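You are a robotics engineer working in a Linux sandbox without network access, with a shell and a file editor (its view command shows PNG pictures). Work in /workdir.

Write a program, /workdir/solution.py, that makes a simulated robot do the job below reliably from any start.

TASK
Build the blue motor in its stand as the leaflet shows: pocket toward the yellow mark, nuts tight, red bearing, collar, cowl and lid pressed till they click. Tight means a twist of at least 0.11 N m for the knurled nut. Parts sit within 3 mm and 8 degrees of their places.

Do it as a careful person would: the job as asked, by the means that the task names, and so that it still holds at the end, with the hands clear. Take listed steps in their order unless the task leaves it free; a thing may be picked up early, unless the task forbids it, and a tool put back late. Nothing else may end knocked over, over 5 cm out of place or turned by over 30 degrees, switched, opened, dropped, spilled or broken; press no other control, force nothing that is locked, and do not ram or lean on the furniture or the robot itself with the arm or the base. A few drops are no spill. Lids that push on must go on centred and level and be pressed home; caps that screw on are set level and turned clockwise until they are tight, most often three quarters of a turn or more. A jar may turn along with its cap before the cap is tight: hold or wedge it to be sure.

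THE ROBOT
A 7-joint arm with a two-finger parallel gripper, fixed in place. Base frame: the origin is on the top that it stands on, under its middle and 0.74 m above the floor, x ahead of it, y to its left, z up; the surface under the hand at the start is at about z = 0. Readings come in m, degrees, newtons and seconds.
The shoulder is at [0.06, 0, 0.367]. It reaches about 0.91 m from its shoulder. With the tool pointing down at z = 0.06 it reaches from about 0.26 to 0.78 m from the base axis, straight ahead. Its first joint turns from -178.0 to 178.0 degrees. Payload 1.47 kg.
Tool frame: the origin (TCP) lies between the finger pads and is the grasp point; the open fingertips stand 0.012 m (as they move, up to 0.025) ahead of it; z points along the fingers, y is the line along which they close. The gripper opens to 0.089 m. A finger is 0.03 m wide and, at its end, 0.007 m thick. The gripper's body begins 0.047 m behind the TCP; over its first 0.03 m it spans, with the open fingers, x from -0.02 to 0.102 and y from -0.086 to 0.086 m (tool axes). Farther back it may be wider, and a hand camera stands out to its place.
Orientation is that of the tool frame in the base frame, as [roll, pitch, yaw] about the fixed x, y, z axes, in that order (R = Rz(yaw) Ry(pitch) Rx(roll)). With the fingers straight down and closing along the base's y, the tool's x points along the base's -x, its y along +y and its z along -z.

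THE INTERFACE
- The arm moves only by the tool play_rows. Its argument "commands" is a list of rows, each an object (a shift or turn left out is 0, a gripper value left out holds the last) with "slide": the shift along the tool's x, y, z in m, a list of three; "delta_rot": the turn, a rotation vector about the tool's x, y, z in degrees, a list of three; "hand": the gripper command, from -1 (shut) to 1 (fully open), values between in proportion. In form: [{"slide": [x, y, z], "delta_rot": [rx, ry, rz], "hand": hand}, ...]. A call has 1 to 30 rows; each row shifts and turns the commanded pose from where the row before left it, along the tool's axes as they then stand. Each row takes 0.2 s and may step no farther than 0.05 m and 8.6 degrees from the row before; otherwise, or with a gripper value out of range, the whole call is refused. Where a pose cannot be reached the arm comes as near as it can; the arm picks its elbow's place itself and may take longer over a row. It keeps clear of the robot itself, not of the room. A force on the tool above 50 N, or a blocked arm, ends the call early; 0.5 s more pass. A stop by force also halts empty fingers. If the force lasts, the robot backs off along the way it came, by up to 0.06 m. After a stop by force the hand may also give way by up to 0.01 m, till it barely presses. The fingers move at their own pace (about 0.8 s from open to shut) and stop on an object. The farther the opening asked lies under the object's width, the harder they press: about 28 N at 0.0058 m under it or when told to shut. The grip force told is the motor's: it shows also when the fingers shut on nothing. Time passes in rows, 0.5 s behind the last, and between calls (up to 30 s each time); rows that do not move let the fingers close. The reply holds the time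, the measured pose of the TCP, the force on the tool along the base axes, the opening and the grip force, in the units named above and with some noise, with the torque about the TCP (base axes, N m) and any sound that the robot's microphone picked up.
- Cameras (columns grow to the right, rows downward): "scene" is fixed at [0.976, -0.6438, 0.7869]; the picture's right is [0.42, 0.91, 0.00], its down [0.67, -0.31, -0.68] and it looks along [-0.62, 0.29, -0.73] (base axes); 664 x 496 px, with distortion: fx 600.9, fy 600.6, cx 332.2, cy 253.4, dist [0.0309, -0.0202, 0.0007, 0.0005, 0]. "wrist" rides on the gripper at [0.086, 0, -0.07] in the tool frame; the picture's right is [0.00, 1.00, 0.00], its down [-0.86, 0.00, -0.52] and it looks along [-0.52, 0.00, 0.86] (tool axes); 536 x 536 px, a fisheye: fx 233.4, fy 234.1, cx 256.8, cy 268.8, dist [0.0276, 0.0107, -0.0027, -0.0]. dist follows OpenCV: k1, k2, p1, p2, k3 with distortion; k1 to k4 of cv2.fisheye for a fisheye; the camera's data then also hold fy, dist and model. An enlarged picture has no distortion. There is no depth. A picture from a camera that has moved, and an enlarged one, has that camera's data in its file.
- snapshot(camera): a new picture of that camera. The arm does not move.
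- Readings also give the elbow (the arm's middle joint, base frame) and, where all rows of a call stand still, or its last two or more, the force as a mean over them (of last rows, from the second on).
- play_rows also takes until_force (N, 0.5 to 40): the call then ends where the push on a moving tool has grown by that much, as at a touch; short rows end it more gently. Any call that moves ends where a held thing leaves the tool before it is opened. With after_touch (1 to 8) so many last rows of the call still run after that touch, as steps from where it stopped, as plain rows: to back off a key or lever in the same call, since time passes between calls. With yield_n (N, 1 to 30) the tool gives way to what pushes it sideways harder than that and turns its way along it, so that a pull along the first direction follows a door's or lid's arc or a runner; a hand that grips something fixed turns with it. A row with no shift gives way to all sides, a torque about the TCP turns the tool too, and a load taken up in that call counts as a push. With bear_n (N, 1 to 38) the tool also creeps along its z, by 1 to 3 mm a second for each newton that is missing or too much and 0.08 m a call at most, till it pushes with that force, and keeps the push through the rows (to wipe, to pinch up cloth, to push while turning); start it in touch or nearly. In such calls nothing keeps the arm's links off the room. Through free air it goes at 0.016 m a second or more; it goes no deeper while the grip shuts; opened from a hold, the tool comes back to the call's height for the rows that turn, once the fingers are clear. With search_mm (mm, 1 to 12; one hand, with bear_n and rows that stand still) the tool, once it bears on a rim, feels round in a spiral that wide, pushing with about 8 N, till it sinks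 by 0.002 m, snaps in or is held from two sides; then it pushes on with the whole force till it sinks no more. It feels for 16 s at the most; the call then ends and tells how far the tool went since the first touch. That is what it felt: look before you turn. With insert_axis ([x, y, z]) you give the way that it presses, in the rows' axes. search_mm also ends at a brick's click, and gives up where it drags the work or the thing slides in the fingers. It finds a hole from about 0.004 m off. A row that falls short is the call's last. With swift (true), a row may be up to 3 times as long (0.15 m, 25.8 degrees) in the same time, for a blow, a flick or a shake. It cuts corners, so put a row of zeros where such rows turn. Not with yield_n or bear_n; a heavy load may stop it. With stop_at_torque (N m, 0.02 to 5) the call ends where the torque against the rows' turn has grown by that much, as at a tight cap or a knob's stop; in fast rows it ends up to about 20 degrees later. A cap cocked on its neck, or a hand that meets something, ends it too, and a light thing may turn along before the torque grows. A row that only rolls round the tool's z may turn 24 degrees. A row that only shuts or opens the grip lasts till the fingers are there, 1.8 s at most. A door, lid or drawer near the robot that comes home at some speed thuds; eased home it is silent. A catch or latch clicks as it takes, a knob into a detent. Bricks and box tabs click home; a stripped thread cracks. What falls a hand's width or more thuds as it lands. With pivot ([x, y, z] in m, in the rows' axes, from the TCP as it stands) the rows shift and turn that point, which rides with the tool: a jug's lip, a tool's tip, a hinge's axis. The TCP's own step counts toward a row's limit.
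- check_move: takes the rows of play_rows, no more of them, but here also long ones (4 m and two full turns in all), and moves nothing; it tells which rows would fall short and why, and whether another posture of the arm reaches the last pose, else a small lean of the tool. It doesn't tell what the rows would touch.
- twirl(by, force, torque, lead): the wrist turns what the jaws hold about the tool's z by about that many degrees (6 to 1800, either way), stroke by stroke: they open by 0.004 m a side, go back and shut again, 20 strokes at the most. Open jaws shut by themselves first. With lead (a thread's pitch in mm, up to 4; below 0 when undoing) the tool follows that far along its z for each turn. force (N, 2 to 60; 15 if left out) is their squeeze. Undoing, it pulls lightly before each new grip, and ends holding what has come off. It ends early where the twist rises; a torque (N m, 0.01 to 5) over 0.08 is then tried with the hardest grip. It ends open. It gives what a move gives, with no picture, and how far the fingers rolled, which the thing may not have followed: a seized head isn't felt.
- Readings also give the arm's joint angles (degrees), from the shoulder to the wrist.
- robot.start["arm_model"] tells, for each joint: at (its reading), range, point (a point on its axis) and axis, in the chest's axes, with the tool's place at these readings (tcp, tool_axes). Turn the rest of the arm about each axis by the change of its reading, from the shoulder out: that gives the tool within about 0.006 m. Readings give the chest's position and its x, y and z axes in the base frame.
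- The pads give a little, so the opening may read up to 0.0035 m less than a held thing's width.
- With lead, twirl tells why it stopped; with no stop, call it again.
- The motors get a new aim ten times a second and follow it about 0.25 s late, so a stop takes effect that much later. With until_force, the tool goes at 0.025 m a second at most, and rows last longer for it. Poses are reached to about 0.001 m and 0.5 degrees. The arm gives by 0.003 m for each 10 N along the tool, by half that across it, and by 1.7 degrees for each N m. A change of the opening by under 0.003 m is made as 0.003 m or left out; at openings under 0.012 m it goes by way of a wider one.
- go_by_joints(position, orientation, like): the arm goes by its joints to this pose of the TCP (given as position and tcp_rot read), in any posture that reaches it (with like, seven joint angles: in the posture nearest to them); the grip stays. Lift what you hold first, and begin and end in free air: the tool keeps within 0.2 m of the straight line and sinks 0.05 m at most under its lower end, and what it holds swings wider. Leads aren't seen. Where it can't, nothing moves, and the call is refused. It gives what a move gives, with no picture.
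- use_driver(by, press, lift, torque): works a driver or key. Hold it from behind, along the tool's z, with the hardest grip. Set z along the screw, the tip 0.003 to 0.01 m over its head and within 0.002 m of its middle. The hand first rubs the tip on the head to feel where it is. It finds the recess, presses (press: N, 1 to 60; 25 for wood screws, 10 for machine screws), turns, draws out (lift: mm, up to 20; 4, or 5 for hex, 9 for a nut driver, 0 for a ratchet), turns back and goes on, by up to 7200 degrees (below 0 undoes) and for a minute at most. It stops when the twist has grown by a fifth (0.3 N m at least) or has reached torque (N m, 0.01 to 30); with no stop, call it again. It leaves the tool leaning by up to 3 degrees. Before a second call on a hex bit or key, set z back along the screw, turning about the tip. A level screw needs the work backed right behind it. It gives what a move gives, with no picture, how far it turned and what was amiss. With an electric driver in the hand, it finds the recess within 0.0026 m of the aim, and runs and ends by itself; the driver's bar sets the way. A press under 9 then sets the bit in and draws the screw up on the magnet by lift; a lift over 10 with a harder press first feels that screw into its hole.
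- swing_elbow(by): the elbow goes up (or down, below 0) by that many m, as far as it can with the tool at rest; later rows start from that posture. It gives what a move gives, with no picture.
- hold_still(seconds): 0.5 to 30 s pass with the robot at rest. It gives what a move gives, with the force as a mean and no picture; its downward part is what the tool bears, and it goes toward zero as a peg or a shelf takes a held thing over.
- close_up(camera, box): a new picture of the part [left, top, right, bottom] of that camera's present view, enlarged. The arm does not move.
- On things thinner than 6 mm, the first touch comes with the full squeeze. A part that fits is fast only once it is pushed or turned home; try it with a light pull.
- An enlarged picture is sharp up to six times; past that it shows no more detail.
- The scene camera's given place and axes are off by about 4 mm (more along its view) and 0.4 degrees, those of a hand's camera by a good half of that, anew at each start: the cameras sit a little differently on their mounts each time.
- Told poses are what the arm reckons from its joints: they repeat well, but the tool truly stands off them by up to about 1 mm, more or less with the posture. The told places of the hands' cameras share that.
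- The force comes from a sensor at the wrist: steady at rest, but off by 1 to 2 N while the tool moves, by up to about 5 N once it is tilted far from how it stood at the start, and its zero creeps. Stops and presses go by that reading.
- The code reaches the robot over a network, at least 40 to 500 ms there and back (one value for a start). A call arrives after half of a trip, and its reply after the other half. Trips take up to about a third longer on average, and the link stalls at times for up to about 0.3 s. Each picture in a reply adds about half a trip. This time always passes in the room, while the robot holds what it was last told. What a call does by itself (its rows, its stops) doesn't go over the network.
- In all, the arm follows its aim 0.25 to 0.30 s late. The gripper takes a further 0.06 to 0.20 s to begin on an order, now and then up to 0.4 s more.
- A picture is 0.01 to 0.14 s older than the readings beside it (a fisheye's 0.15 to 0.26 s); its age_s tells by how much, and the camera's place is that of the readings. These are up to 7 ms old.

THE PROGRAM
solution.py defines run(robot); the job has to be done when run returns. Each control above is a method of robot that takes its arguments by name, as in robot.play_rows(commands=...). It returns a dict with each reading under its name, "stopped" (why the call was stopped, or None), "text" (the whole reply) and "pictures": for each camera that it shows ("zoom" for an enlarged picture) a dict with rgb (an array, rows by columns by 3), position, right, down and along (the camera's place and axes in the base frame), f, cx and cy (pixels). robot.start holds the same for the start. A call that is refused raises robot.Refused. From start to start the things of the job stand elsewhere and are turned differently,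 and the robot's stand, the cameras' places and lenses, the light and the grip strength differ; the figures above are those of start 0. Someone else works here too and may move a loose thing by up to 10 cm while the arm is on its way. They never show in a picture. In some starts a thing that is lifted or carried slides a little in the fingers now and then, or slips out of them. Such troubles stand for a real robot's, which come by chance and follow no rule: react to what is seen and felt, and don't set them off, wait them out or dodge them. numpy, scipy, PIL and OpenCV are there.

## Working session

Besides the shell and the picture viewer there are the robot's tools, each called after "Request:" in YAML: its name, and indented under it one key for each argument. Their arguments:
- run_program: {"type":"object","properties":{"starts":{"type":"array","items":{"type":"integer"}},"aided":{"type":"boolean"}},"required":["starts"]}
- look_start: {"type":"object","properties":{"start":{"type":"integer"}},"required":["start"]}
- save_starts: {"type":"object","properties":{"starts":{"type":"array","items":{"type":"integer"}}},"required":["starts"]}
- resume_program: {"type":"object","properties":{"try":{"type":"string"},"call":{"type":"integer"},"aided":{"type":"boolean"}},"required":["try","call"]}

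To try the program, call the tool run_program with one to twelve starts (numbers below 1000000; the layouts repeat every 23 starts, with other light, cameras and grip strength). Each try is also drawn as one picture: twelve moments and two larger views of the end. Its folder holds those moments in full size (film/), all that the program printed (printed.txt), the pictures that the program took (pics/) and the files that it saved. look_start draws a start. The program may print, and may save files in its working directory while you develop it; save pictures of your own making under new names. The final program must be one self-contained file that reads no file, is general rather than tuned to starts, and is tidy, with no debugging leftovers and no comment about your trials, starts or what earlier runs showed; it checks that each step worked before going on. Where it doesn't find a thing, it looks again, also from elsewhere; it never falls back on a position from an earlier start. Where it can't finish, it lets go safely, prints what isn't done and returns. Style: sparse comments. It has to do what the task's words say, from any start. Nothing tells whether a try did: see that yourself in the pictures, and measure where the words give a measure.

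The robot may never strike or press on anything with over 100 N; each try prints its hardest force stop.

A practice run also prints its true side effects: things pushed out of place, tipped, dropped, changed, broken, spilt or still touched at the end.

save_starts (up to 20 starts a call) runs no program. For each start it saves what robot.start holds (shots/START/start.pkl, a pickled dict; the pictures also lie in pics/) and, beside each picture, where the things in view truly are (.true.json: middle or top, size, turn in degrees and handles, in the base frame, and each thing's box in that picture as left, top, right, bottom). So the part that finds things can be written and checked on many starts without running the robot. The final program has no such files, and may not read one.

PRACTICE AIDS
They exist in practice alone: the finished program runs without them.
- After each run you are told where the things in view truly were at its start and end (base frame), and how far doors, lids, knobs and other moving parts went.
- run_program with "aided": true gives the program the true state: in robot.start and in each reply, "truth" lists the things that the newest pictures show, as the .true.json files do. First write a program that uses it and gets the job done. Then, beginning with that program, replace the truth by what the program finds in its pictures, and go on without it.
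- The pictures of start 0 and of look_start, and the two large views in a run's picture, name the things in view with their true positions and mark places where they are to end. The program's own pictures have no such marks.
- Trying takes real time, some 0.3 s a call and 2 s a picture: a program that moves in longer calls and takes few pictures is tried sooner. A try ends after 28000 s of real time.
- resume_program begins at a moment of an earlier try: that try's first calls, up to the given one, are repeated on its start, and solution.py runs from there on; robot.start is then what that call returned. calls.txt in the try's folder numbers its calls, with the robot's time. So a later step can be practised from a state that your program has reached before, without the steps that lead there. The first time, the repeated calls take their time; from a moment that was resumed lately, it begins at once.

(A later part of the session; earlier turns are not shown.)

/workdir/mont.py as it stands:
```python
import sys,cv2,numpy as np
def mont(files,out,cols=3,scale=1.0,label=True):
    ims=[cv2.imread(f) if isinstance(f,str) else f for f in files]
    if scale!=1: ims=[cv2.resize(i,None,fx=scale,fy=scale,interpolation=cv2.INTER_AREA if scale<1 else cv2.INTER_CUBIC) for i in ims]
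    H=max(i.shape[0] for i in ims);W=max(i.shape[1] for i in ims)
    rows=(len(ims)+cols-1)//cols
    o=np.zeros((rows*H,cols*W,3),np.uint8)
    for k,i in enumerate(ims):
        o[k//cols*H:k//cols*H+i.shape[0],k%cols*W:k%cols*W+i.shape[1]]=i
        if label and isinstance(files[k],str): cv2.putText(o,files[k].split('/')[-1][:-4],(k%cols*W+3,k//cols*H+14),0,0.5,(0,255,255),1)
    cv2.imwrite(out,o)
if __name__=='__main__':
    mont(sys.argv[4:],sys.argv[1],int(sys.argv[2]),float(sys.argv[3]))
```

```bash
cd /workdir && cat src/e_parts.py src/f_eye.py
```

```text
def post(radius, top, x=0.0, y=0.0, half=0.0):
    """Solids are rows of x, y, yaw, half sides, corner radius and top."""
    return np.array([x * MM, y * MM, 0, half * MM, half * MM, radius * MM, top * MM])


def placed_solids(solids, p, yaw):
    solids = np.array(solids)
    solids[:, :2] = solids[:, :2] @ turn("z", yaw)[:2, :2].T + p[:2]
    return solids + [0, 0, yaw, 0, 0, 0, p[2]]


@dataclass(eq=False)
class Kind:
    """A part's drawing. It is gripped across width, with the fingertips tips above its foot.

    Where it matters, the hand's heading is the part's turn plus across, give or take whole periods.
    """
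    name: str
    radius: float
    height: float
    width: float
    tips: float
    edges: list
    solids: list = None
    period: float = 0.0
    across: float = 0.0

    def __post_init__(self):
        self.solids = self.solids or [post(self.radius, self.height)]
        self.radius, self.height, self.width, self.tips = np.array([self.radius, self.height, self.width, self.tips]) * MM
        self.edges = np.vstack(self.edges)


ROD = 26.5
POCKET = 49.5
DRIVE = Kind("drive end shield", 45, 79, 80, 58,
             [circle(7.6, 4, DARK), circle(14.7, 12.2, ANY), side(31.85, -20, 20, 9, LIGHT)],
             [post(0, 12, half=32), *(post(5, 79, *c) for c in corners(ROD))], period=90, across=45)
RED_BEARING = Kind("red bearing", 13, 8, 26, 4,
                   [circle(10.63, 8, RED), circle(7.14, 8, less(RED)), circle(5.22, 8, DARK)])
STATOR = Kind("stator", 64, 50, 62, 34,
              [circle(31, 50, BLUE), circle(28.6, 50, DARK), circle(17.2, 38.3, DARK), circle(13.1, 31, DARK, y=-POCKET)],
              [post(31.5, 50), post(15, 31, y=-POCKET)], period=90)
ROTOR = Kind("rotor", 16.5, 128, 8, 88, [circle(15.1, 78.5, LIGHT), circle(1.4, 128, LIGHT, count=12)],
             [post(16.5, 80), post(5, 128)])
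SPACER = Kind("spacer", 7.5, 7, 15, 3.5, [circle(7.25, 6.5, BRASS), circle(4.5, 6.5, DARK)])
GREEN_BEARING = Kind("green bearing", 11, 7, 22, 2,
                     [circle(8.8, 7, GREEN), circle(6.07, 7, less(GREEN)), circle(4.17, 7, DARK)])
SHIELD = Kind("fan end shield", 45, 17, 64, 4.5,
              [circle(5.13, 17, DARK), side(31.85, -28, 28, 10.7, LIGHT), *(circle(3.6, 10.7, DARK, *c, 30) for c in corners(ROD))],
              [post(0, 11, half=32), post(26, 14), post(13, 17)], period=90)
NUT = Kind("knurled nut", 8, 14, 16, 8, [circle(7.4, 14, BRASS), circle(2.7, 14, DARK)])
FAN = Kind("fan", 22.5, 12.5, 44, 1, [circle(3.2, 12.4, DARK), circle(22.5, 1.7, LIGHT)])
COLLAR = Kind("collar", 7.5, 8, 15, 2.5, [circle(7.5, 7.5, WARM), circle(3.18, 7.5, DARK)])
COWL = Kind("cowl", 28.5, 36, 57, 20, [*(circle(r, 36.3, LIGHT) for r in (11.6, 16.6, 21.5)),
                                        *(circle(r, 36.3, DARK) for r in (14.3, 19.3, 24.3))])
CAPACITOR = Kind("capacitor", 13, 44, 22, 32, [circle(8, 44.2, LIGHT), circle(11, 41.3, YELLOW)])
LID = Kind("lid", 15, 18, 30, 7, [circle(14, 18, LIGHT)])
KINDS = (DRIVE, RED_BEARING, STATOR, ROTOR, SPACER, GREEN_BEARING, SHIELD, NUT, FAN, COLLAR, COWL, CAPACITOR, LID)
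MOTOR = Kind("motor", 64, 145, 0, 0, [circle(1, 0, ANY)], [post(3, 120, half=32), post(29, 146), post(15, 100, y=-POCKET)])
REST = Kind("rotor rest", 56, 48, 80, 0, [side(29.8, -25, 25, 48, WARM), circle(7.4, 48, DARK)],
            [post(0, 8, half=40), post(0, 49, half=30)], period=90)

STAND_EDGES = np.vstack([circle(12, 40, DARK), side(39.85, -14, 14, 40, WARM), side(65.7, -45, 45, 5.2, BLUE),
                         *(circle(5, 10, LIGHT, *c, 24) for c in corners(56))])
STAND_SOLIDS = [post(0, 6, half=66), post(0, 49, half=40), *(post(6, 11, *c) for c in corners(56))]
ROBOT_SOLIDS = np.array([[0, 0.047, 0, 0.137, 0.173, 0, 0.1], [*SHOULDER[:2], 0, 0, 0, 0.065, 0.42]])


@dataclass(eq=False)
class Part:
    """A part with the middle of its foot at p."""
    kind: Kind
    p: np.ndarray
    yaw: float = 0.0
    sure: float = 1.0

    @property
    def solids(self):
        return placed_solids(self.kind.solids, self.p, self.yaw)


def best_place(view, edges, p, yaws, span, cell):
    """The place and turn near p at which the edges stand out most."""
    shifts = Grid(p, span, span, cell).points(p[2]).reshape(-1, 1, 3)
    best = (-np.inf, p, yaws[0])
    for yaw in yaws:
        trial = np.repeat(placed(edges[::2], 0, turn("z", yaw))[None], len(shifts), 0)
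        trial[..., :3] += shifts
        strength = edge_strength(view, trial, 0.7 * cell)
        if strength.max() > best[0]:
            best = (strength.max(), shifts[strength.argmax(), 0], yaw)
    return best[1:]


def fit_place(views, edges, p, yaw):
    """Place, turn and quality of a drawing in these views; one view leaves the height as given."""
    def scene(x):
        return [(view, placed(edges, x[:3] * MM, turn("z", x[3]))) for view in views]

    x, quality = fit_edges(scene, np.r_[p / MM, yaw], prior=np.array([0, 0, 0.3 if len(views) > 1 else 100, 0.05]))
    return x[:3] * MM, x[3], quality
class Eye:
    """The wrist camera."""

    def __init__(self, arm):
        self.arm = arm
        self.lens = arm.robot.start["pictures"]["wrist"]
        self.place = arm.axes.T @ (self.lens["position"] - arm.p)
        self.axes = arm.axes.T @ np.array([self.lens[k] for k in ("right", "down", "along")]).T
        self.gain = colour_gain(self.lens["rgb"])
        self.mount = np.zeros(6)

    def wide(self):
        return View(self.arm.robot.snapshot(camera="wrist")["pictures"]["wrist"], self.gain, self.mount)

    def local(self, points):
        return ((points - self.arm.p) @ self.arm.axes - self.place) @ self.axes

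    def enlarged(self, middle, half):
        u, v = np.clip(middle, half, self.lens["rgb"].shape[0] - 1 - half)
        reply = self.arm.robot.close_up(camera="wrist", box=[u - half, v - half, u + half, v + half])
        return View(reply["pictures"]["zoom"], self.gain, self.mount)

    def look(self, point, radius):
        q = self.local(point)
        return self.enlarged(project(self.lens, q), np.clip(1.1 * self.lens["f"] * radius / np.linalg.norm(q), 45, 150))

    def sweep(self, middle, half_x, half_y, yaw):
        """A sharp picture of this part of the bench, put together from enlargements."""
        uv = project(self.lens, self.local(Grid(middle, half_x, half_y, 0.01, yaw).points(0.01))).reshape(-1, 2)
        low, high = uv.min(0), uv.max(0)
        counts = np.ceil((high - low) / 125).astype(int)
        half = max(45, ((high - low) / counts).max() / 2 + 3)
        tiles = [low + (np.array(k) + 0.5) * (high - low) / counts for k in np.ndindex(*counts)]
        tiles = [tile for tile in tiles if (np.abs(uv - tile) < half).all(1).sum() > 12]
        views = sorted((self.enlarged(tile, half) for tile in tiles), key=lambda view: view.picture["f"])
        return stitched([self.wide(), *views], Grid(middle, half_x + 0.06, half_y + 0.06, 0.5 * MM, yaw))

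    def above(self, point, heading, z):
        """The pose that has the camera straight over point."""
        return Pose(at_height(point - self.place[0] * toward(heading), z), heading)


def stand_candidates(view, grid):
    r, g, b = np.moveaxis(view.plan(grid, 0.04) + 1, -1, 0)
    wood = (r > 1.13 * g) & (r < 1.7 * g) & (g > 1.2 * b) & (g < 2.1 * b) & (r > 90)
    score = grid.ring_mean(wood, 0.015, 0.038) - grid.ring_mean(wood, 0.062, 0.075) - 0.5 * grid.ring_mean(wood, 0, 0.008)
    return grid.peaks(score, 0.2, 0.07, 3)


def mark_yaw(view, middle):
    """The turn of the stand, whose -y side bears the yellow mark, and how much of the mark shows."""
    def yellow(yaw):
        r, g, b = np.moveaxis(view.plan(Grid(middle - 0.055 * toward(yaw + 90), 0.025, 0.008, MM, yaw), 0.004), -1, 0)
        return ((g > 0.8 * r) & (g > 1.7 * b) & (r > 130)).mean()

    share, yaw = max((yellow(yaw), yaw) for yaw in range(-180, 180, 2))
    return yaw, share


def calibrate(views, middle, yaw):
    """The stand's place and turn, and the camera's mount, from views of the stand from several sides."""
    seen = [fit_place([view], STAND_EDGES, *best_place(view, STAND_EDGES, middle, yaw + np.array([-3, 0, 3]), 12 * MM, MM))
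            for view in views]

    def scene(x):
        for view in views:
            view.set_mount(np.r_[x[3:6] * MM, np.radians(x[6:9])])
        edges = placed(STAND_EDGES, at_height(x * MM, 0), turn("z", x[2]))
        return [(view, edges) for view in views]

    def misses(x):
        return np.concatenate([(view.project(edges[::5, :3]) - uv).ravel() for (view, edges), uv in zip(scene(x), spots)])

    spots = [view.project(placed(STAND_EDGES[::5], p, turn("z", a))[:, :3]) for view, (p, a, _) in zip(views, seen)]
    start = np.r_[middle[:2] / MM, yaw, np.zeros(6)]
    rough = least_squares(lambda x: np.r_[misses(x), 10 * x[3:6], 100 * x[6:9]], start, loss="soft_l1", f_scale=3).x
    x, quality = fit_edges(scene, rough, (2.5, 1.5, 0.8, 0.5))
    return at_height(x * MM, 0), x[2], np.r_[x[3:6] * MM, np.radians(x[6:9])], quality
```

```bash
cd /workdir && cat src/g_grasp.py src/h_find.py
```

```text
TRAVEL = 0.19
MAX_ROLL = 125
LEAFLET_SLOPE, LEAFLET_HALF = 1.54, 0.212


@cache
def hand_points(width, opening):
    """Points of the hand in the tool frame, with the room that the fingers sweep as they shut."""
    tip, inner, outer = tip_reach(width) / MM, width / 2 / MM, opening / 2 / MM
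    boxes = [(-15.5, 15.5, inner, outer + 7, tip - 12, tip, 3.5), (-15.5, 15.5, inner, outer + 7, tip - 42, tip - 12, 7),
             (-8, 8, outer, outer + 13, tip - 40, tip - 9, 6), (-15, 15, outer, outer + 19, tip - 55, tip - 38, 8),
             (-10, 10, outer, outer + 33, -45, -30, 8), (-10, 10, 0, min(outer + 54, 89), -85, -42, 10),
             (-24, 34, 0, 54, -70, -45, 8), (-39, 39, 0, 54, -140, -70, 18), (-60, -33, 0, 19, -122, -83, 10),
             (34, 76, 0, 25, -80, -57, 12), (74, 114, 0, 18, -104, -66, 10)]
    half = np.vstack([np.stack(np.meshgrid(*(np.linspace(a, b, int((b - a) / step) + 2) for a, b in zip(box[::2], box[1::2]))),
                               -1).reshape(-1, 3) for *box, step in boxes])
    return np.vstack([half, half * [1, -1, 1]]) * MM


def wrist(pose):
    """The end of the tool's axis and the sixth joint, which sits beside it on the shoulder's side."""
    z = pose.axes[:, 2]
    end = pose.p - 0.247 * z
    out = toward(azimuth(pose.p)) if apart(end, SHOULDER) < 0.4 else end - SHOULDER
    out = out - (out @ z) * z
    return end, end - 0.076 * out / np.linalg.norm(out)


def reachable(pose):
    joint = wrist(pose)[1]
    return abs(pose.roll) <= MAX_ROLL and np.linalg.norm(joint - SHOULDER) < 0.637 and apart(joint, SHOULDER) > 0.14 \
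        and (joint - SHOULDER) @ toward(azimuth(pose.p)) > 0.1


def solid_distance(solids, points):
    reach = np.hypot(solids[:, 3], solids[:, 4]) + solids[:, 5] + 0.08
    low, high = solids[:, :2] - reach[:, None], solids[:, :2] + reach[:, None]
    s = solids[((high > points[:, :2].min(0)) & (low < points[:, :2].max(0))).all(1)]
    dx, dy = points[:, None, 0] - s[:, 0], points[:, None, 1] - s[:, 1]
    cos, sin = np.cos(np.radians(s[:, 2])), np.sin(np.radians(s[:, 2]))
    aside = np.hypot(np.maximum(np.abs(dx * cos + dy * sin) - s[:, 3], 0), np.maximum(np.abs(dy * cos - dx * sin) - s[:, 4], 0))
    return np.hypot(np.maximum(aside - s[:, 5], 0), np.maximum(points[:, None, 2] - s[:, 6], 0)).min(1, initial=0.08)


@dataclass
class Room:
    """What stands on the bench: upright solids, and the leaflet, which rises behind its foot."""
    solids: np.ndarray
    leaflet: np.ndarray
    leaflet_yaw: float

    def plus(self, parts):
        return Room(np.vstack([self.solids, *(part.solids for part in parts)]), self.leaflet, self.leaflet_yaw)

    def distance(self, points):
        x, y, z = ((points - self.leaflet) @ turn("z", self.leaflet_yaw)).T
        leaflet = np.maximum((z - LEAFLET_SLOPE * y) / np.hypot(1, LEAFLET_SLOPE), np.abs(x) - LEAFLET_HALF - 0.005)
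        return np.minimum(solid_distance(self.solids, points), leaflet)

    def clearance(self, pose, width, opening):
        hand = hand_points(width, opening) @ pose.axes.T + pose.p
        if hand[:, 2].min() < 0:
            return 0.0
        end, joint = wrist(pose)
        links = np.vstack([np.linspace(pose.p - 0.16 * pose.axes[:, 2], end, 5), np.linspace(joint, 0.6 * joint + 0.4 * SHOULDER, 8)])
        links = links[links[:, 2] < 0.22]
        return min(self.distance(hand).min(), self.distance(links).min() - 0.055 if len(links) else 1.0)


@dataclass
class Grasp:
    pose: Pose
    width: float
    opening: float
    plain: bool


def grasp_pose(p, width, tips, heading, tilt, offset):
    """The pose that has the axis at p cross the pads offset from their middle, 4 mm behind their ends."""
    axes = Pose(p, heading, tilt).axes
    tip = tip_reach(width)
    crossing = axes @ [offset, 0, tip - 4 * MM]
    lowest = min((axes @ [x, 0, tip])[2] for x in (-15.5 * MM, 15.5 * MM))
    return Pose(at_height(p - crossing, p[2] + tips - lowest), heading, tilt)


def grasp_choices(part, plain):
    """Costs and figures of the ways to grip a part. A plain grasp is upright and centred, fit for assembly."""
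    kind, az = part.kind, azimuth(part.p)
    if kind.period and (plain or kind is not STATOR):
        headings = [part.yaw + kind.across + k * kind.period for k in range(int(360 / kind.period))]
    else:
        headings = [az + k for k in range(-120, 121, 10)]
    holds = [(0, kind.width, kind.tips, heading) for heading in headings]
    leans = [(0, 0.0)]
    if not plain:
        low = kind.height < 0.02
        if low and kind is not SHIELD:
            holds = [(cost, kind.width, tips, heading) for cost, tips in ((0, MM), (2, kind.height - 5 * MM)) for heading in headings]
        if kind is SHIELD:
            holds += [(4, 0.026, 0.0135, az + k) for k in range(-120, 121, 10)]
        if low and kind.width < 0.035:
            leans += [(0, offset * MM) for offset in (-12, -9, -5, 5, 9, 12)]
        leans += [(tilt, -np.sign(tilt) * min(abs(tilt) / 2, 11 if low else 5) * MM) for tilt in (-30, -22, -15, -8, 10, 20, 30, 38, 45, 52)]
    return sorted((cost + abs(wrap(heading - az)) / 60 + abs(tilt) / 10 + abs(offset) / 0.004 + (gap < 0.01),
                   width, tips, heading, tilt, offset, min(width + gap, JAW_SPAN))
                  for cost, width, tips, heading in holds for tilt, offset in leans for gap in (0.013, 0.007)
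                  if not (tilt and cost == 2))


def plan_grasp(part, room, plain, suits=lambda heading: True, margin=1.5 * MM):
    best, best_cost = None, np.inf
    for cost, width, tips, heading, tilt, offset, opening in grasp_choices(part, plain):
        if cost > best_cost:
            break
        pose = grasp_pose(part.p, width, tips, heading, tilt, offset)
        if suits(heading) and reachable(pose) and reachable(pose.shifted(0.16 * UP)):
            clearance = room.clearance(pose, width, opening)
            cost += max(0.0, 8 * MM - clearance) / MM
            if clearance >= margin and cost < best_cost:
                best, best_cost = Grasp(pose, width, opening, plain), cost
    return best
# What each part looks like from above: colour, height, inner and outer radius (mm), and whether the colour is there.
LOOKS = {
    DRIVE: [("white", 12, 16, 25, 1), ("white", 9, 28, 31, 1), ("white", 4, 0, 6, 0), ("white", 9, 48, 54, 0)],
    RED_BEARING: [("red", 8, 7.8, 10, 1), ("red", 8, 0, 5, 0), ("red", 8, 12.5, 16, 0)],
    STATOR: [("orange", 44, 20, 24, 1), ("blue", 50, 28.5, 31, 1), ("orange", 44, 0, 12, 0)],
    ROTOR: [("white", 78, 5, 14, 1), ("white", 78, 17, 21, 0), ("bench", 50, 0, 15, 0)],
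    SPACER: [("brass", 7, 5, 6.8, 1), ("brass", 7, 0, 2.5, 0), ("brass", 7, 3, 3.8, 0), ("brass", 7, 9, 12, 0)],
    GREEN_BEARING: [("green", 7, 6.8, 8.1, 1), ("green", 7, 0, 4, 0), ("green", 7, 10, 14, 0), ("white", 7, 9.4, 10.4, 1)],
    SHIELD: [("white", 13, 7, 31, 1), ("white", 17, 0, 4, 0), ("white", 17, 5.5, 7, 1), ("white", 11, 48, 54, 0)],
    NUT: [("brass", 14, 4.5, 6.8, 1), ("brass", 14, 3.3, 4.2, 1), ("brass", 14, 0, 2, 0), ("brass", 14, 9, 12, 0)],
    FAN: [("white", 8, 5, 15, 1), ("white", 2, 17, 21, 1), ("white", 12, 0, 2.5, 0), ("white", 2, 26, 30, 0)],
    COLLAR: [("orange", 8, 4.2, 6.8, 1), ("brass", 8, 0, 2, 0), ("orange", 8, 10, 13, 0)],
    COWL: [("blue", 36, 0, 6, 1), ("blue", 36, 24.5, 27, 1), ("blue", 4, 25, 28, 1), ("blue", 20, 42, 48, 0)],
    CAPACITOR: [("brass", 44, 0, 2.5, 1), ("brass", 44, 3, 9.5, 1), ("yellow", 41, 9, 10.5, 1), ("bench", 4, 8, 12, 0),
                ("yellow", 24, 30, 36, 0)],
    LID: [("grey", 18, 0, 12.5, 1), ("grey", 18, 18, 22, 0)],
    REST: [("wood", 48, 10, 28, 1), ("bench", 8, 0, 38, 0), ("wood", 8, 60, 68, 0)],
}


def ramp(x, low, high):
    return np.clip((x - low) / (high - low), 0, 1)


def colours(rgb):
    """How much each pixel is of each colour. Glare bleaches brass and shifts orange toward yellow."""
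    hue, saturation, value = np.moveaxis(cv2.cvtColor(rgb, cv2.COLOR_RGB2HSV), -1, 0)

    def tint(middle, spread):
        return ramp(np.abs(wrap(hue - middle)), spread + 5, spread)

    reddish = ramp(hue + 20 * np.minimum(saturation, 0.65), 53, 50) * tint(30, 16)
    bench = tint(144, 35) * ramp(saturation, 0.06, 0.11) * ramp(saturation, 0.42, 0.34)
    yellow = tint(52, 18) * ramp(value, 130, 160) * (1 - 0.7 * reddish)
    white = ramp(saturation, 0.22, 0.14) * ramp(value, 135, 160) * (1 - bench)
    return {"red": tint(0, 12) * ramp(saturation, 0.15, 0.3),
            "orange": reddish * ramp(saturation, 0.2, 0.3) * ramp(value, 70, 110),
            "brass": np.maximum(yellow, white),
            "yellow": yellow * ramp(saturation, 0.1, 0.2),
            "wood": tint(33, 10) * ramp(saturation, 0.2, 0.3) * ramp(value, 70, 100),
            "green": tint(142, 14) * ramp(saturation, 0.2, 0.3) * ramp(value, 125, 150),
            "blue": tint(214, 12) * ramp(saturation, 0.22, 0.34),
            "grey": ramp(saturation, 0.12, 0.07) * ramp(value, 175, 155) * ramp(value, 45, 60),
            "white": white, "bench": bench}


def likeness(view, grid, kinds):
    """For each kind, how well its look fits at each cell of the grid."""
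    shares = colours(view.rgb)
    pixels = cache(lambda z: np.clip(view.project(grid.points(z * MM)), -9, 1e4).astype(np.float32))
    plan = cache(lambda colour, z: cv2.remap(shares[colour].astype(np.float32), pixels(z), None, cv2.INTER_LINEAR))
    scores = {}
    for kind in kinds:
        scores[kind] = view.holds(pixels(LOOKS[kind][0][1]), 8).astype(np.float32)
        for colour, z, inner, outer, there in LOOKS[kind]:
            share = grid.ring_mean(plan(colour, z), inner * MM, outer * MM)
            scores[kind] *= share if there else 1 - share
    return scores


def sight(view, kind, p):
    """The part of this kind that fits best near p, and the quality of the fit."""
    yaws = np.arange(0, 360 if kind is STATOR else kind.period or 1, 3)
    p, _ = best_place(view, kind.edges, p, yaws[::3], 0.003 + 0.1 * (kind.radius + kind.height), 1.5 * MM)
    p, yaw, quality = fit_place([view], kind.edges, *best_place(view, kind.edges, p, yaws, 1.5 * MM, 0.75 * MM))
    return Part(kind, at_height(p, 0), yaw), quality


def spot_parts(view, grid, room, motor):
    """Scores and parts that stand in this view. A weak match in line with a better one, or the motor, doesn't count."""
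    found = []
    for kind, score in likeness(view, grid, LOOKS).items():
        for like, xy in grid.peaks(score, 0.12, max(0.012, 0.7 * kind.radius), 10 if kind is NUT else 4):
            if room.distance(at_height(xy, MM)[None])[0] > 0:
                part, quality = sight(view, kind, at_height(xy, 0))
                found.append((np.sqrt(like) * quality, part))
    kept, solids = [], motor.solids
    for score, part in sorted(found, key=lambda f: -f[0]):
        ray = part.p + LOOKS[part.kind][0][1] * MM * UP - view.origin
        line = view.origin + ray * (np.arange(1, 150, 2)[:, None] * MM - view.origin[2]) / ray[2]
        foot = part.p + MM * UP + circle(0.3 * part.kind.width / MM, 0, ANY, count=8)[:, :3]
        if score > 0.3 and min(room.distance(foot).min(), solid_distance(solids, foot).min()) > 0 \
                and (score > 0.5 or solid_distance(solids, line).min() > 0):
            kept.append((score, part))
            solids = np.vstack([solids, part.solids])
    return kept


def find_leaflet(view, stand, yaw):
    """The middle of the leaflet's foot, its turn, and how much of the foot shows."""
    def foot(yaw):
        grid = Grid(middle, 0.32, 0.07, 2 * MM, yaw)
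        shares = colours(view.plan(grid, 0.0))
        step = np.roll(shares["white"], -1, 0) * np.roll(shares["bench"], 2, 0) * np.roll(shares["bench"], 5, 0)
        score = cv2.blur(np.float32(step), (round(2 * LEAFLET_HALF / grid.cell), 1), borderType=cv2.BORDER_CONSTANT)
        return *grid.peaks(score, -1, 0.1, 1)[0], yaw

    middle = stand + 0.23 * toward(yaw + 90)
    share, xy, yaw = max((foot(a) for a in yaw + np.arange(-14, 14.1, 0.5)), key=lambda fit: fit[0])
    return at_height(xy, 0), yaw, share
```

```bash
cd /workdir && cat src/i_bench.py
```

```text
class Trouble(Exception):
    pass


@dataclass
class Held:
    """A part in the hand: its foot in the tool frame, and its turn against the hand's heading."""
    kind: Kind
    foot: np.ndarray
    yaw: float
    grasp: Grasp
    opening: float


class Bench:
    """Knows what stands where, and picks up and sets down loose parts."""

    def __init__(self, robot):
        self.arm = Arm(robot)
        self.eye = Eye(self.arm)
        self.loose, self.built = [], []
        self.held = None

    def room(self, without=None):
        return self.fixed.plus(part for part in self.loose + self.built if part is not without)

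    def wanted(self, kind):
        return (4 if kind is NUT else 1) - sum(part.kind is kind for part in self.built) - bool(self.held and self.held.kind is kind)

    def go(self, *poses, **options):
        if not self.arm.move(*poses, **options):
            raise Trouble(f"the arm was stopped: {self.arm.reply['stopped']}")
        self.arm.settle()

    def travel(self, goal):
        """Up, across and down to goal."""
        arm = self.arm
        z = TRAVEL + (max(0.0, -(arm.axes @ self.held.foot)[2] - 0.03) if self.held else 0.0)
        self.go(arm.pose.at(max(z, arm.p[2])), goal.at(max(z, goal.p[2])))
        arm.raise_elbow()
        if goal.p[2] < z:
            self.go(goal)

    def align(self, goal):
        """Takes out what a long move has left over."""
        for _ in range(3):
            if apart(self.arm.p, goal.p) > 0.6 * MM or abs(wrap(self.arm.pose.heading - goal.heading)) > 0.6:
                self.go(goal)

    def find_stand(self):
        arm, eye = self.arm, self.eye
        grid = Grid([0.45, 0], 0.5, 0.75, 2 * MM)
        found = [c for picture in arm.robot.start["pictures"].values()
                 for c in stand_candidates(View(picture, colour_gain(picture["rgb"])), grid)]
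        guesses = [xy for _, xy in sorted(found, key=lambda c: -c[0]) if 0.25 < apart(xy, SHOULDER) < 0.7]
        for guess in guesses + [SHOULDER + 0.42 * toward(a) for a in (0, -35, 35)]:
            az = azimuth(guess)
            top = eye.above(at_height(SHOULDER + max(apart(guess, SHOULDER), 0.38) * toward(az), 0), az, 0.36)
            arm.raise_elbow()
            self.go(arm.pose.at(0.36), Pose(top.p, az + np.clip(arm.pose.roll, -120, 120)), top)
            arm.raise_elbow()
            arm.rest()
            eye.gain = colour_gain(eye.wide().picture["rgb"])
            view = eye.look(at_height(guess, 0.04), 0.18)
            for _, xy in stand_candidates(view, Grid(guess, 0.15, 0.15, MM)):
                yaw, share = mark_yaw(view, at_height(xy, 0))
                if share > 0.25 and self.measure_stand(at_height(xy, 0), yaw):
                    return
        raise Trouble("the stand was not found")

    def measure_stand(self, middle, yaw):
        arm, eye, az = self.arm, self.eye, azimuth(middle)
        views = []
        for roll, over in ((-100, True), (-100, False), (0, False), (0, True), (100, True), (100, False)):
            self.go(eye.above(middle, az + roll, 0.175) if over else Pose(at_height(middle, 0.175), az + roll))
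            arm.raise_elbow()
            arm.rest()
            views.append(eye.look(at_height(middle, 0.02), 0.08))
        self.stand, self.yaw, mount, quality = calibrate(views, middle, yaw)
        if quality > 0.5:
            eye.mount = mount
        return quality > 0.5

    def sweep(self, middle, half_x, half_y, roll=0):
        az = azimuth(middle)
        self.travel(Pose(at_height(SHOULDER + np.clip(apart(middle, SHOULDER) - 0.04, 0.33, 0.64) * toward(az), 0.33), az + roll))
        self.arm.rest()
        return self.eye.sweep(middle, half_x, half_y, self.yaw), Grid(middle, half_x + 0.04, half_y + 0.03, MM, self.yaw)

    def survey(self):
        sweeps = [self.sweep(self.stand + x * toward(self.yaw), 0.16, 0.235) for x in (-0.26, 0.02, 0.3)]
        self.top = stitched([sweeps[k][0] for k in (0, 2, 1)], Grid(self.stand, 0.5, 0.32, MM, self.yaw))
        leaflet, yaw, share = find_leaflet(self.top, self.stand, self.yaw)
        if share < 0.4:
            raise Trouble("the leaflet was not found")
        self.fixed = Room(np.vstack([ROBOT_SOLIDS, placed_solids(STAND_SOLIDS, self.stand, self.yaw)]), leaflet, yaw)
        for sweep in sweeps:
            self.chart(*sweep)
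        for kind in KINDS:
            self.search(kind, self.wanted(kind))

    def chart(self, view, grid):
        """Enters what a view shows. Of each kind, the surest sightings are kept, and old ones count for less."""
        for part in self.loose:
            if view.holds(view.project(part.p)) and np.linalg.norm(grid.xy - part.p[:2], axis=-1).min() < 0.002:
                part.sure *= 0.6
        for sure, part in spot_parts(view, grid, self.fixed, Part(MOTOR, self.stand, self.yaw)):
            part.sure = sure
            rivals = [old for old in self.loose if apart(old.p, part.p) < 0.4 * (old.kind.width + part.kind.width) + 0.002]
            same = [old for old in rivals if old.kind is part.kind and apart(old.p, part.p) < 0.004]
            if same:
                same[0].sure = max(same[0].sure, sure)
            elif all(old.sure < sure for old in rivals) and self.wanted(part.kind):
                self.loose = [old for old in self.loose if old not in rivals] + [part]
        ranked = sorted(self.loose, key=lambda part: -part.sure)
        self.loose = [part for kind in LOOKS for part in [p for p in ranked if p.kind is kind][:self.wanted(kind)]]

    def known(self, kind):
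        return [part for part in self.loose if part.kind is kind]

    def search(self, kind, count=1, near=None):
        """Looks over the bench, from ever new places, till that many of a kind are known."""
        spots = [(self.stand + turn("z", self.yaw) @ [x, y, 0], roll)
                 for xs, y, roll in (((-0.26, 0.02, 0.3), 0.1, 0), ((-0.26, 0.02, 0.3), -0.12, 0), ((-0.38, -0.12, 0.16, 0.4), 0.0, 70))
                 for x in xs]
        if near is not None:
            spots = [(near, 0), *sorted(spots, key=lambda spot: apart(spot[0], near) + spot[1])]
        for middle, roll in spots:
            if len(self.known(kind)) < count:
                self.chart(*self.sweep(middle, 0.14, 0.14, roll))

    def viewpoint(self, p):
        az, r = azimuth(p), apart(p, SHOULDER)
        if r > 0.33:
            return Pose(at_height(SHOULDER + np.clip(r - 0.085, 0.3, 0.68) * toward(az), TRAVEL), az)
        aside = -60 if toward(az + 90) @ toward(self.yaw + 90) > 0 else 60
        return Pose(at_height(SHOULDER + 0.29 * toward(az), TRAVEL), az + aside)

    def look_at(self, part, spare=0.0):
        self.arm.rest()
        return self.eye.look(part.p + 0.6 * part.kind.height * UP, 1.2 * part.kind.radius + spare + 0.2 * part.kind.height)

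    def measure(self, part):
        """Looks at a part and its neighbours from above and corrects its place; None if it is not there."""
        self.travel(self.viewpoint(part.p))
        view = self.look_at(part, 0.01)
        self.chart(self.eye.look(part.p, 0.125), Grid(part.p, 0.1, 0.1, MM))
        seen, quality = sight(view, part.kind, part.p)
        if quality > 0.35 and part in self.loose:
            part.p, part.yaw = seen.p, seen.yaw
            return view
        self.loose = [other for other in self.loose if other is not part]
        return None

    def lift(self, part, grasp, first_view):
        """Grips a part; False if it has moved or was missed."""
        arm, kind = self.arm, part.kind
        self.travel(grasp.pose.shifted((kind.height - kind.tips + 0.03) * UP))
        arm.grip(grasp.opening)
        view = self.look_at(part)
        if fit_place([view], kind.edges, part.p, part.yaw)[2] < 0.25:
            return False
        p, yaw, _ = fit_place([first_view, view], kind.edges, part.p, part.yaw)
        pose = grasp.pose.shifted(at_height(p - part.p, 0))
        part.p = at_height(p, 0)
        self.align(pose.at(arm.p[2]))
        if not arm.move(pose, step=0.003, until_force=8):
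            return False
        arm.grip(0)
        arm.rest()
        if abs(arm.opening - grasp.width) > 0.0045:
            arm.grip(grasp.opening)
            return False
        self.held = Held(kind, (part.p - arm.p) @ arm.axes * [1, 0, 1], part.yaw - arm.pose.heading, grasp, arm.opening)
        self.loose.remove(part)
        return True

    def holding_at(self, foot, heading):
        """The pose that brings the held part's foot to this place."""
        tilt = self.held.grasp.pose.tilt
        return Pose(foot - Pose(foot, heading, tilt).axes @ self.held.foot, heading, tilt)

    @property
    def foot(self):
        return self.arm.p + self.arm.axes @ self.held.foot

    def let_go(self, gap=0.008):
        arm, held = self.arm, self.held
        part = Part(held.kind, self.foot, arm.pose.heading + held.yaw)
        arm.grip(held.opening + gap)
        self.held = None
        self.go(arm.pose.shifted((held.kind.height - held.kind.tips + 0.005) * UP), step=0.01)
        return part

    def bare(self, p, radius):
        return colours(self.top.plan(Grid(p, radius, radius, 2 * MM), 0.0))["white"].mean() < 0.03

    def free_spot(self, part, grasp):
        """A bare place near a part where this grasp can set it down and a plain one can take it up later."""
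        kind = part.kind
        room = self.room(part).plus([Part(MOTOR, self.stand, self.yaw)])
        spots = Grid(self.stand, 0.3, 0.18, 0.015, self.yaw).points(0).reshape(-1, 3)
        radius = np.linalg.norm(spots[:, :2] - SHOULDER[:2], axis=1)
        gap = np.minimum(room.distance(spots + MM * UP) - kind.radius, 0.035)
        good = (radius > 0.3) & (radius < 0.64) & (gap > 0.015) & (np.linalg.norm(spots - self.stand, axis=1) > 0.12)
        spots, cost = spots[good], (np.linalg.norm(spots - part.p, axis=1) - 15 * gap)[good]
        for spot in spots[np.argsort(cost)][:100]:
            spin = azimuth(spot) - azimuth(part.p)
            pose = Pose(spot + turn("z", spin) @ (grasp.pose.p - part.p), grasp.pose.heading + spin, grasp.pose.tilt)
            there = Part(kind, spot, part.yaw + spin)
            if self.bare(spot, kind.radius + 0.015) and reachable(pose) \
                    and self.room(part).clearance(pose, grasp.width, grasp.opening) > 0.008 \
                    and plan_grasp(there, room, True, self.suits(there), 0.008):
                return spot, pose.heading
        return None

    def suits(self, part):
        """The stator has to be held so that the last joint can turn its pocket to the mark."""
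        return lambda heading: part.kind is not STATOR or abs(wrap(self.yaw + heading - part.yaw - azimuth(self.stand))) < MAX_ROLL

    def set_down(self, spot, heading):
        self.travel(self.holding_at(spot + 0.012 * UP, heading))
        self.arm.move(self.holding_at(spot - 0.001 * UP, heading), step=0.0012, until_force=3)
        part = self.let_go()
        part.p[2] = 0
        self.loose.append(part)

    def fetch(self, part, view):
        """Brings a part that is too far, too near or hemmed in to a free spot."""
        grasp = plan_grasp(part, self.room(part), False)
        spot = grasp and self.free_spot(part, grasp)
        if spot and self.lift(part, grasp, view):
            self.set_down(*spot)

    def take(self, kind):
        last = None
        for _ in range(8):
            self.search(kind, near=last)
            if not self.known(kind):
                raise Trouble(f"the {kind.name} was not found")
            part = min(self.known(kind), key=lambda part: apart(part.p, self.stand))
            last, view = part.p, self.measure(part)
            if view is None:
                continue
            grasp = plan_grasp(part, self.room(part), True, self.suits(part))
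            if grasp is None:
                self.fetch(part, view)
            elif self.lift(part, grasp, view):
                return
        raise Trouble(f"the {kind.name} could not be picked up")

    def gather(self):
        """Fetches early what the growing motor or the arm's reach would put out of a plain grasp."""
        for k, kind in enumerate(KINDS):
            for part in self.known(kind):
                later = [other for other in self.loose if other is not part and other.kind not in KINDS[:k]]
                room = self.fixed.plus(later + [Part(MOTOR, self.stand, self.yaw)] * (kind is not DRIVE))
                if not plan_grasp(part, room, True, self.suits(part), 0.003):
                    view = self.measure(part)
                    if view is not None:
                        self.fetch(part, view)
```

```bash
cd /workdir && cat src/j_job.py trace.py pics.py
```

```text
@dataclass
class Seat:
    """Heights (mm) of a part's foot where it meets its place and where it comes to rest, and the push that gets it there.

    A part that clicks is then pressed, with the fingers gap apart, till they stand at the height home.
    """
    entry: float
    rest: float
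    push: float = 5
    presses: tuple = ()
    home: float = 0.0
    gap: float = 0.0


SEATS = {DRIVE: Seat(49, 40, 8), RED_BEARING: Seat(52, 44, 5, (15, 20, 25, 30, 35), 52.3), STATOR: Seat(53, 49, 8),
         ROTOR: Seat(54, 10, 8), SPACER: Seat(138, 90), GREEN_BEARING: Seat(138, 97), SHIELD: Seat(124, 96, 8),
         NUT: Seat(119, 111.7, 4), FAN: Seat(138, 114.7), COLLAR: Seat(138, 127, 5, (15, 20, 25, 30, 35), 135.1, 0.0085),
         COWL: Seat(130, 107, 5, (15, 20, 25, 30, 35), 142.8), CAPACITOR: Seat(80, 53), LID: Seat(97, 83, 5, (8, 11, 14, 17, 20), 101.1)}
NUT_TOP, NUT_PITCH, NUT_TORQUE = 0.1212, 0.8, 0.15


class Job(Bench):
    def build(self):
        self.find_stand()
        self.axis, self.frame_yaw = self.stand, self.yaw
        self.survey()
        self.gather()
        for kind in KINDS:
            while self.wanted(kind):
                self.fit_in(kind)

    def place_of(self, kind):
        if kind is NUT:
            x, y = corners(ROD * MM)[(0, 2, 1, 3)[sum(part.kind is NUT for part in self.built)]]
            return at_height(self.axis + turn("z", self.frame_yaw) @ [x, y, 0], SEATS[kind].rest * MM)
        return at_height(self.pocket if kind in (CAPACITOR, LID) else self.axis, SEATS[kind].rest * MM)

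    def heading_for(self, kind):
        az = azimuth(self.stand)
        if kind in (CAPACITOR, LID):
            outward = wrap(self.yaw - 90 - az)
            return az + (outward if abs(outward) < 110 else wrap(outward, 180))
        if kind is STATOR:
            return self.yaw - self.held.yaw
        return az + wrap(self.frame_yaw - (self.held.yaw if kind.period else 0) - az, 90)

    def fit_in(self, kind):
        self.take(kind)
        place, heading, seat = self.place_of(kind), self.heading_for(kind), SEATS[kind]
        clicks = self.arm.clicks
        self.insert(place, heading, seat)
        if kind is NUT:
            self.screw_down(place, heading)
        else:
            self.let_go()
            if seat.presses:
                self.press(place, heading, seat, clicks)
            if kind not in (COLLAR, LID):
                self.inspect(kind, place)
        self.built.append(Part(kind, place, self.frame_yaw))

    def insert(self, place, heading, seat):
        """Lowers the held part into its place, feeling for it where it stops short."""
        arm, kind = self.arm, self.held.kind
        lowest = max(seat.rest * MM, 0.0936 - kind.tips) if kind is SPACER else 0.049 if kind is RED_BEARING else seat.rest * MM
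        self.travel(self.holding_at(at_height(place, 0.155), heading))
        self.in_hand()
        for _ in range(3):
            self.align(self.holding_at(at_height(place, self.foot[2]), heading))
            over = self.holding_at(at_height(place, (seat.entry + 3) * MM), heading)
            if arm.move(over, step=0.005, until_force=8):
                self.align(over)
            arm.bear(seat.push, 2 + (self.foot[2] - lowest) / 0.014, yield_n=3)
            if self.foot[2] > lowest + 0.003:
                arm.bear(8, 1, search_mm=3)
                arm.bear(seat.push, 1 + max(0.0, self.foot[2] - lowest) / 0.014, yield_n=3)
            if self.foot[2] < lowest + 0.003:
                return
            self.go(arm.pose.at(over.p[2] + 0.005), step=0.005)
        raise Trouble(f"the {kind.name} does not go into its place")

    def in_hand(self):
        self.arm.rest()
        self.eye.look(self.foot + 0.6 * self.held.kind.height * UP, 1.2 * self.held.kind.radius)

    def touch(self, place, heading, height, gap=0.0):
        """Sets the fingertips down lightly on what stands at this place."""
        arm = self.arm
        arm.grip(gap)
        over = Pose(at_height(place, height + 0.007 + tip_reach(gap)), heading)
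        self.travel(over.shifted(0.015 * UP))
        self.align(over.shifted(0.015 * UP))
        if arm.move(over, step=0.004, until_force=4):
            self.align(over)
        arm.bear(4, 2.4, yield_n=3)

    def press(self, place, heading, seat, clicks):
        arm = self.arm
        self.touch(place, heading, seat.home * MM + 0.002, seat.gap)
        for force in seat.presses:
            if arm.clicks == clicks:
                arm.bear(force, 2.4, yield_n=3)
        height = arm.tips[2]
        self.go(arm.pose.shifted(0.01 * UP), step=0.005)
        if arm.clicks == clicks and height > seat.home * MM + 0.0005:
            raise Trouble("it did not click")

    def screw_down(self, place, heading):
        arm, tight = self.arm, 0
        for _ in range(9):
            stop = arm.twirl(by=1800, lead=NUT_PITCH, torque=NUT_TORQUE, force=15)["stopped"] or ""
            twist = re.search(r"([\d.]+) N m", stop)
            tight = tight + 1 if "rose to the torque" in stop or twist and float(twist[1]) > 0.125 else 0
            if tight == 2:
                break
        self.let_go()
        self.go(arm.pose.at(TRAVEL))
        arm.unwind()
        self.touch(place, heading, NUT_TOP)
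        height = arm.tips[2]
        self.go(arm.pose.shifted(0.01 * UP), step=0.005)
        if tight < 2 or abs(height - NUT_TOP) > 0.0012:
            raise Trouble("a nut is not tight")

    def locate(self, kind, place):
        """Where a part truly sits near this place, from two views; None if it is not there."""
        az = azimuth(self.stand)
        yaws = (self.yaw if kind is STATOR else self.frame_yaw) + np.arange(-12, 13, 3) if kind.period else [0.0]
        top, fits = place + kind.edges[:, 2].mean() * UP, []
        for back in (0.0, 0.04):
            self.travel(self.eye.above(place - back * toward(az), az, max(0.175, top[2] + 0.06)))
            self.arm.rest()
            view = self.eye.look(top, 1.2 * kind.radius + 0.005)
            p, yaw, quality = fit_place([view], kind.edges, *best_place(view, kind.edges, place, yaws, 5 * MM, 0.75 * MM))
            ray = p + top - place - view.origin
            fits.append((p, yaw, quality, ray / ray[2]))
        (p, yaw, quality, slope), (p2, _, quality2, slope2) = fits
        rise = (p2 - p) @ (slope - slope2) / np.sum((slope - slope2) ** 2)
        return Part(kind, p + rise * slope, yaw), min(quality, quality2)

    def inspect(self, kind, place):
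        part, quality = self.locate(kind, place)
        if quality < 0.3 or abs(part.p[2] - place[2]) > 0.003:
            raise Trouble(f"the {kind.name} does not sit in its place")
        if kind is STATOR:
            self.pocket = part.p - POCKET * MM * toward(part.yaw + 90)
        if kind in (DRIVE, SHIELD):
            self.frame_yaw = part.yaw
        if kind is not CAPACITOR:
            self.axis = at_height(part.p, 0)


def run(robot):
    job = Job(robot)
    try:
        job.build()
    except Trouble as trouble:
        print("Not finished:", trouble)


# ---- development tracing (not part of the final program)
import pickle,time,traceback
np.set_printoptions(precision=1,suppress=True,linewidth=200)
TR={'drive end shield':DRIVE,'blue motor stator':STATOR,'cage rotor':ROTOR,'bearing spacer':SPACER,'green sealed bearing':GREEN_BEARING,'fan end shield':SHIELD,'cooling fan':FAN,'little yellow capacitor':CAPACITOR,'red sealed bearing':RED_BEARING,'knurled nut':NUT,'fan collar':COLLAR,'blue fan cowl':COWL,'pocket lid':LID}
LOG=open('log.txt','w',buffering=1)
def log(*a): print(f'[{PX.n}]',*a,file=LOG)
class Proxy:
    def __init__(s,r): s.r=r; s.n=0; s.start=r.start; s.Refused=r.Refused; s.last=r.start; s.truth=[]
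    def __getattr__(s,k):
        f=getattr(s.r,k)
        def g(**a):
            s.n+=1; s.last=r=f(**a)
            if r.get('truth') and k in('close_up','snapshot'): s.truth=r['truth']
            if k in('twirl',) or (r.get('stopped') or 'heard' in r['text']): log('   *',k,{x:y for x,y in a.items() if x!='commands'},extra(r))
            return r
        return g
def extra(r):
    return ' | '.join(l for l in r['text'].split('\n') if not l.startswith(('time','position','tcp_rot','ft_force','moment','grip_','joint','elbow','chest','truth')))[:300]
def rel(p): return (np.array(p)-JOB.stand)@turn('z',JOB.yaw)*1000 if hasattr(JOB,'stand') else np.array(p)*1000
def tru(kind,p):
    T=[t for t in PX.truth if TR.get(t['name']) is kind]
    if not T: return ''
    t=min(T,key=lambda t:apart(t['centre'],p)); return f"TRUE {rel(t['centre'])} z{t['foot_top_z']} tilt{t['tilt']} yaw{t['yaw']}"
def hook(cls,name,after):
    f=getattr(cls,name)
    def g(s,*a,**k):
        r=f(s,*a,**k); after(s,r,*a,**k); return r
    setattr(cls,name,g)
def where(): return ('foot',rel(JOB.foot)) if JOB.held else ('tips',rel(JOB.arm.tips))
hook(Bench,'survey',lambda s,r:log('survey',s.stand*1000,'%.1f'%s.yaw,' '.join('%s:%.2f'%(p.kind.name[:5],p.sure) for p in s.loose)))
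hook(Bench,'sweep',lambda s,r,m,*a:log('sweep',rel(m)))
hook(Bench,'measure',lambda s,r,p:r is None and log('measure MISS',p.kind.name,rel(p.p),tru(p.kind,p.p)))
hook(Bench,'lift',lambda s,r,p,g,v:log('lift',p.kind.name,r,rel(p.p),'plain' if g.plain else 'tilt %d'%g.pose.tilt,'roll %.0f w %.1f'%(g.pose.roll,s.arm.opening*1000),s.held and s.held.foot*1000,'' if r else tru(p.kind,p.p)))
hook(Bench,'set_down',lambda s,r,*a:log('set_down',rel(s.loose[-1].p)))
hook(Arm,'bear',lambda s,r,f,t,**k:log('  bear',f,*k,*where(),'w %.1f'%(s.opening*1000),r.get('mean force','')))
hook(Job,'in_hand',lambda s,r:log('  in hand',rel(s.foot),'w %.1f'%(s.arm.opening*1000),'place',rel(s.place_of(s.held.kind)),tru(s.held.kind,s.foot)))
hook(Job,'locate',lambda s,r,k,p:log('  locate',k.name,rel(r[0].p),'yaw %.1f q %.2f'%(wrap(r[0].yaw-s.yaw),r[1]),tru(k,p)))
hook(Job,'fit_in',lambda s,r,k:log('DONE',k.name,'t %.0f'%s.arm.reply['time']))
_init=Job.__init__
def init(s,robot):
    global JOB
    JOB=s; _init(s,robot)
Job.__init__=init
_run=run
def run(robot):
    global PX
    PX=Proxy(robot); t=time.time(); c=time.process_time()
    try: _run(PX)
    except Exception: traceback.print_exc(file=LOG); print(traceback.format_exc()[-400:])
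    print('built',len(JOB.built),'calls',PX.n,'real %.0f cpu %.0f'%(time.time()-t,time.process_time()-c))
import sys,glob,json,cv2,re
from mont import mont
def zooms(run):
    """call number -> picture file"""
    calls=[l.split() for l in open(f'{run}/calls.txt')]; n=[int(c[0]) for c in calls if c[3]=='close_up']
    return dict(zip(n,sorted(glob.glob(f'{run}/pics/*zoom.png'),key=lambda f:int(re.findall(r'(\d+)_zoom',f)[0]))))
if __name__=='__main__':
    ims=[]
    for a in sys.argv[3:]:
        r,s,c=a.split(':'); Z=zooms(f'runs/{int(r):03d}_start{s}'); lo,hi=(c.split('-')*2)[:2]
        for n in Z:
            if int(lo)<=n<=int(hi):
                im=cv2.imread(Z[n]); cv2.putText(im,f'{s}:{n}',(4,22),0,0.8,(0,255,255),2); ims.append(im)
    mont(ims,'v/a.png',int(sys.argv[1]),float(sys.argv[2]))
```

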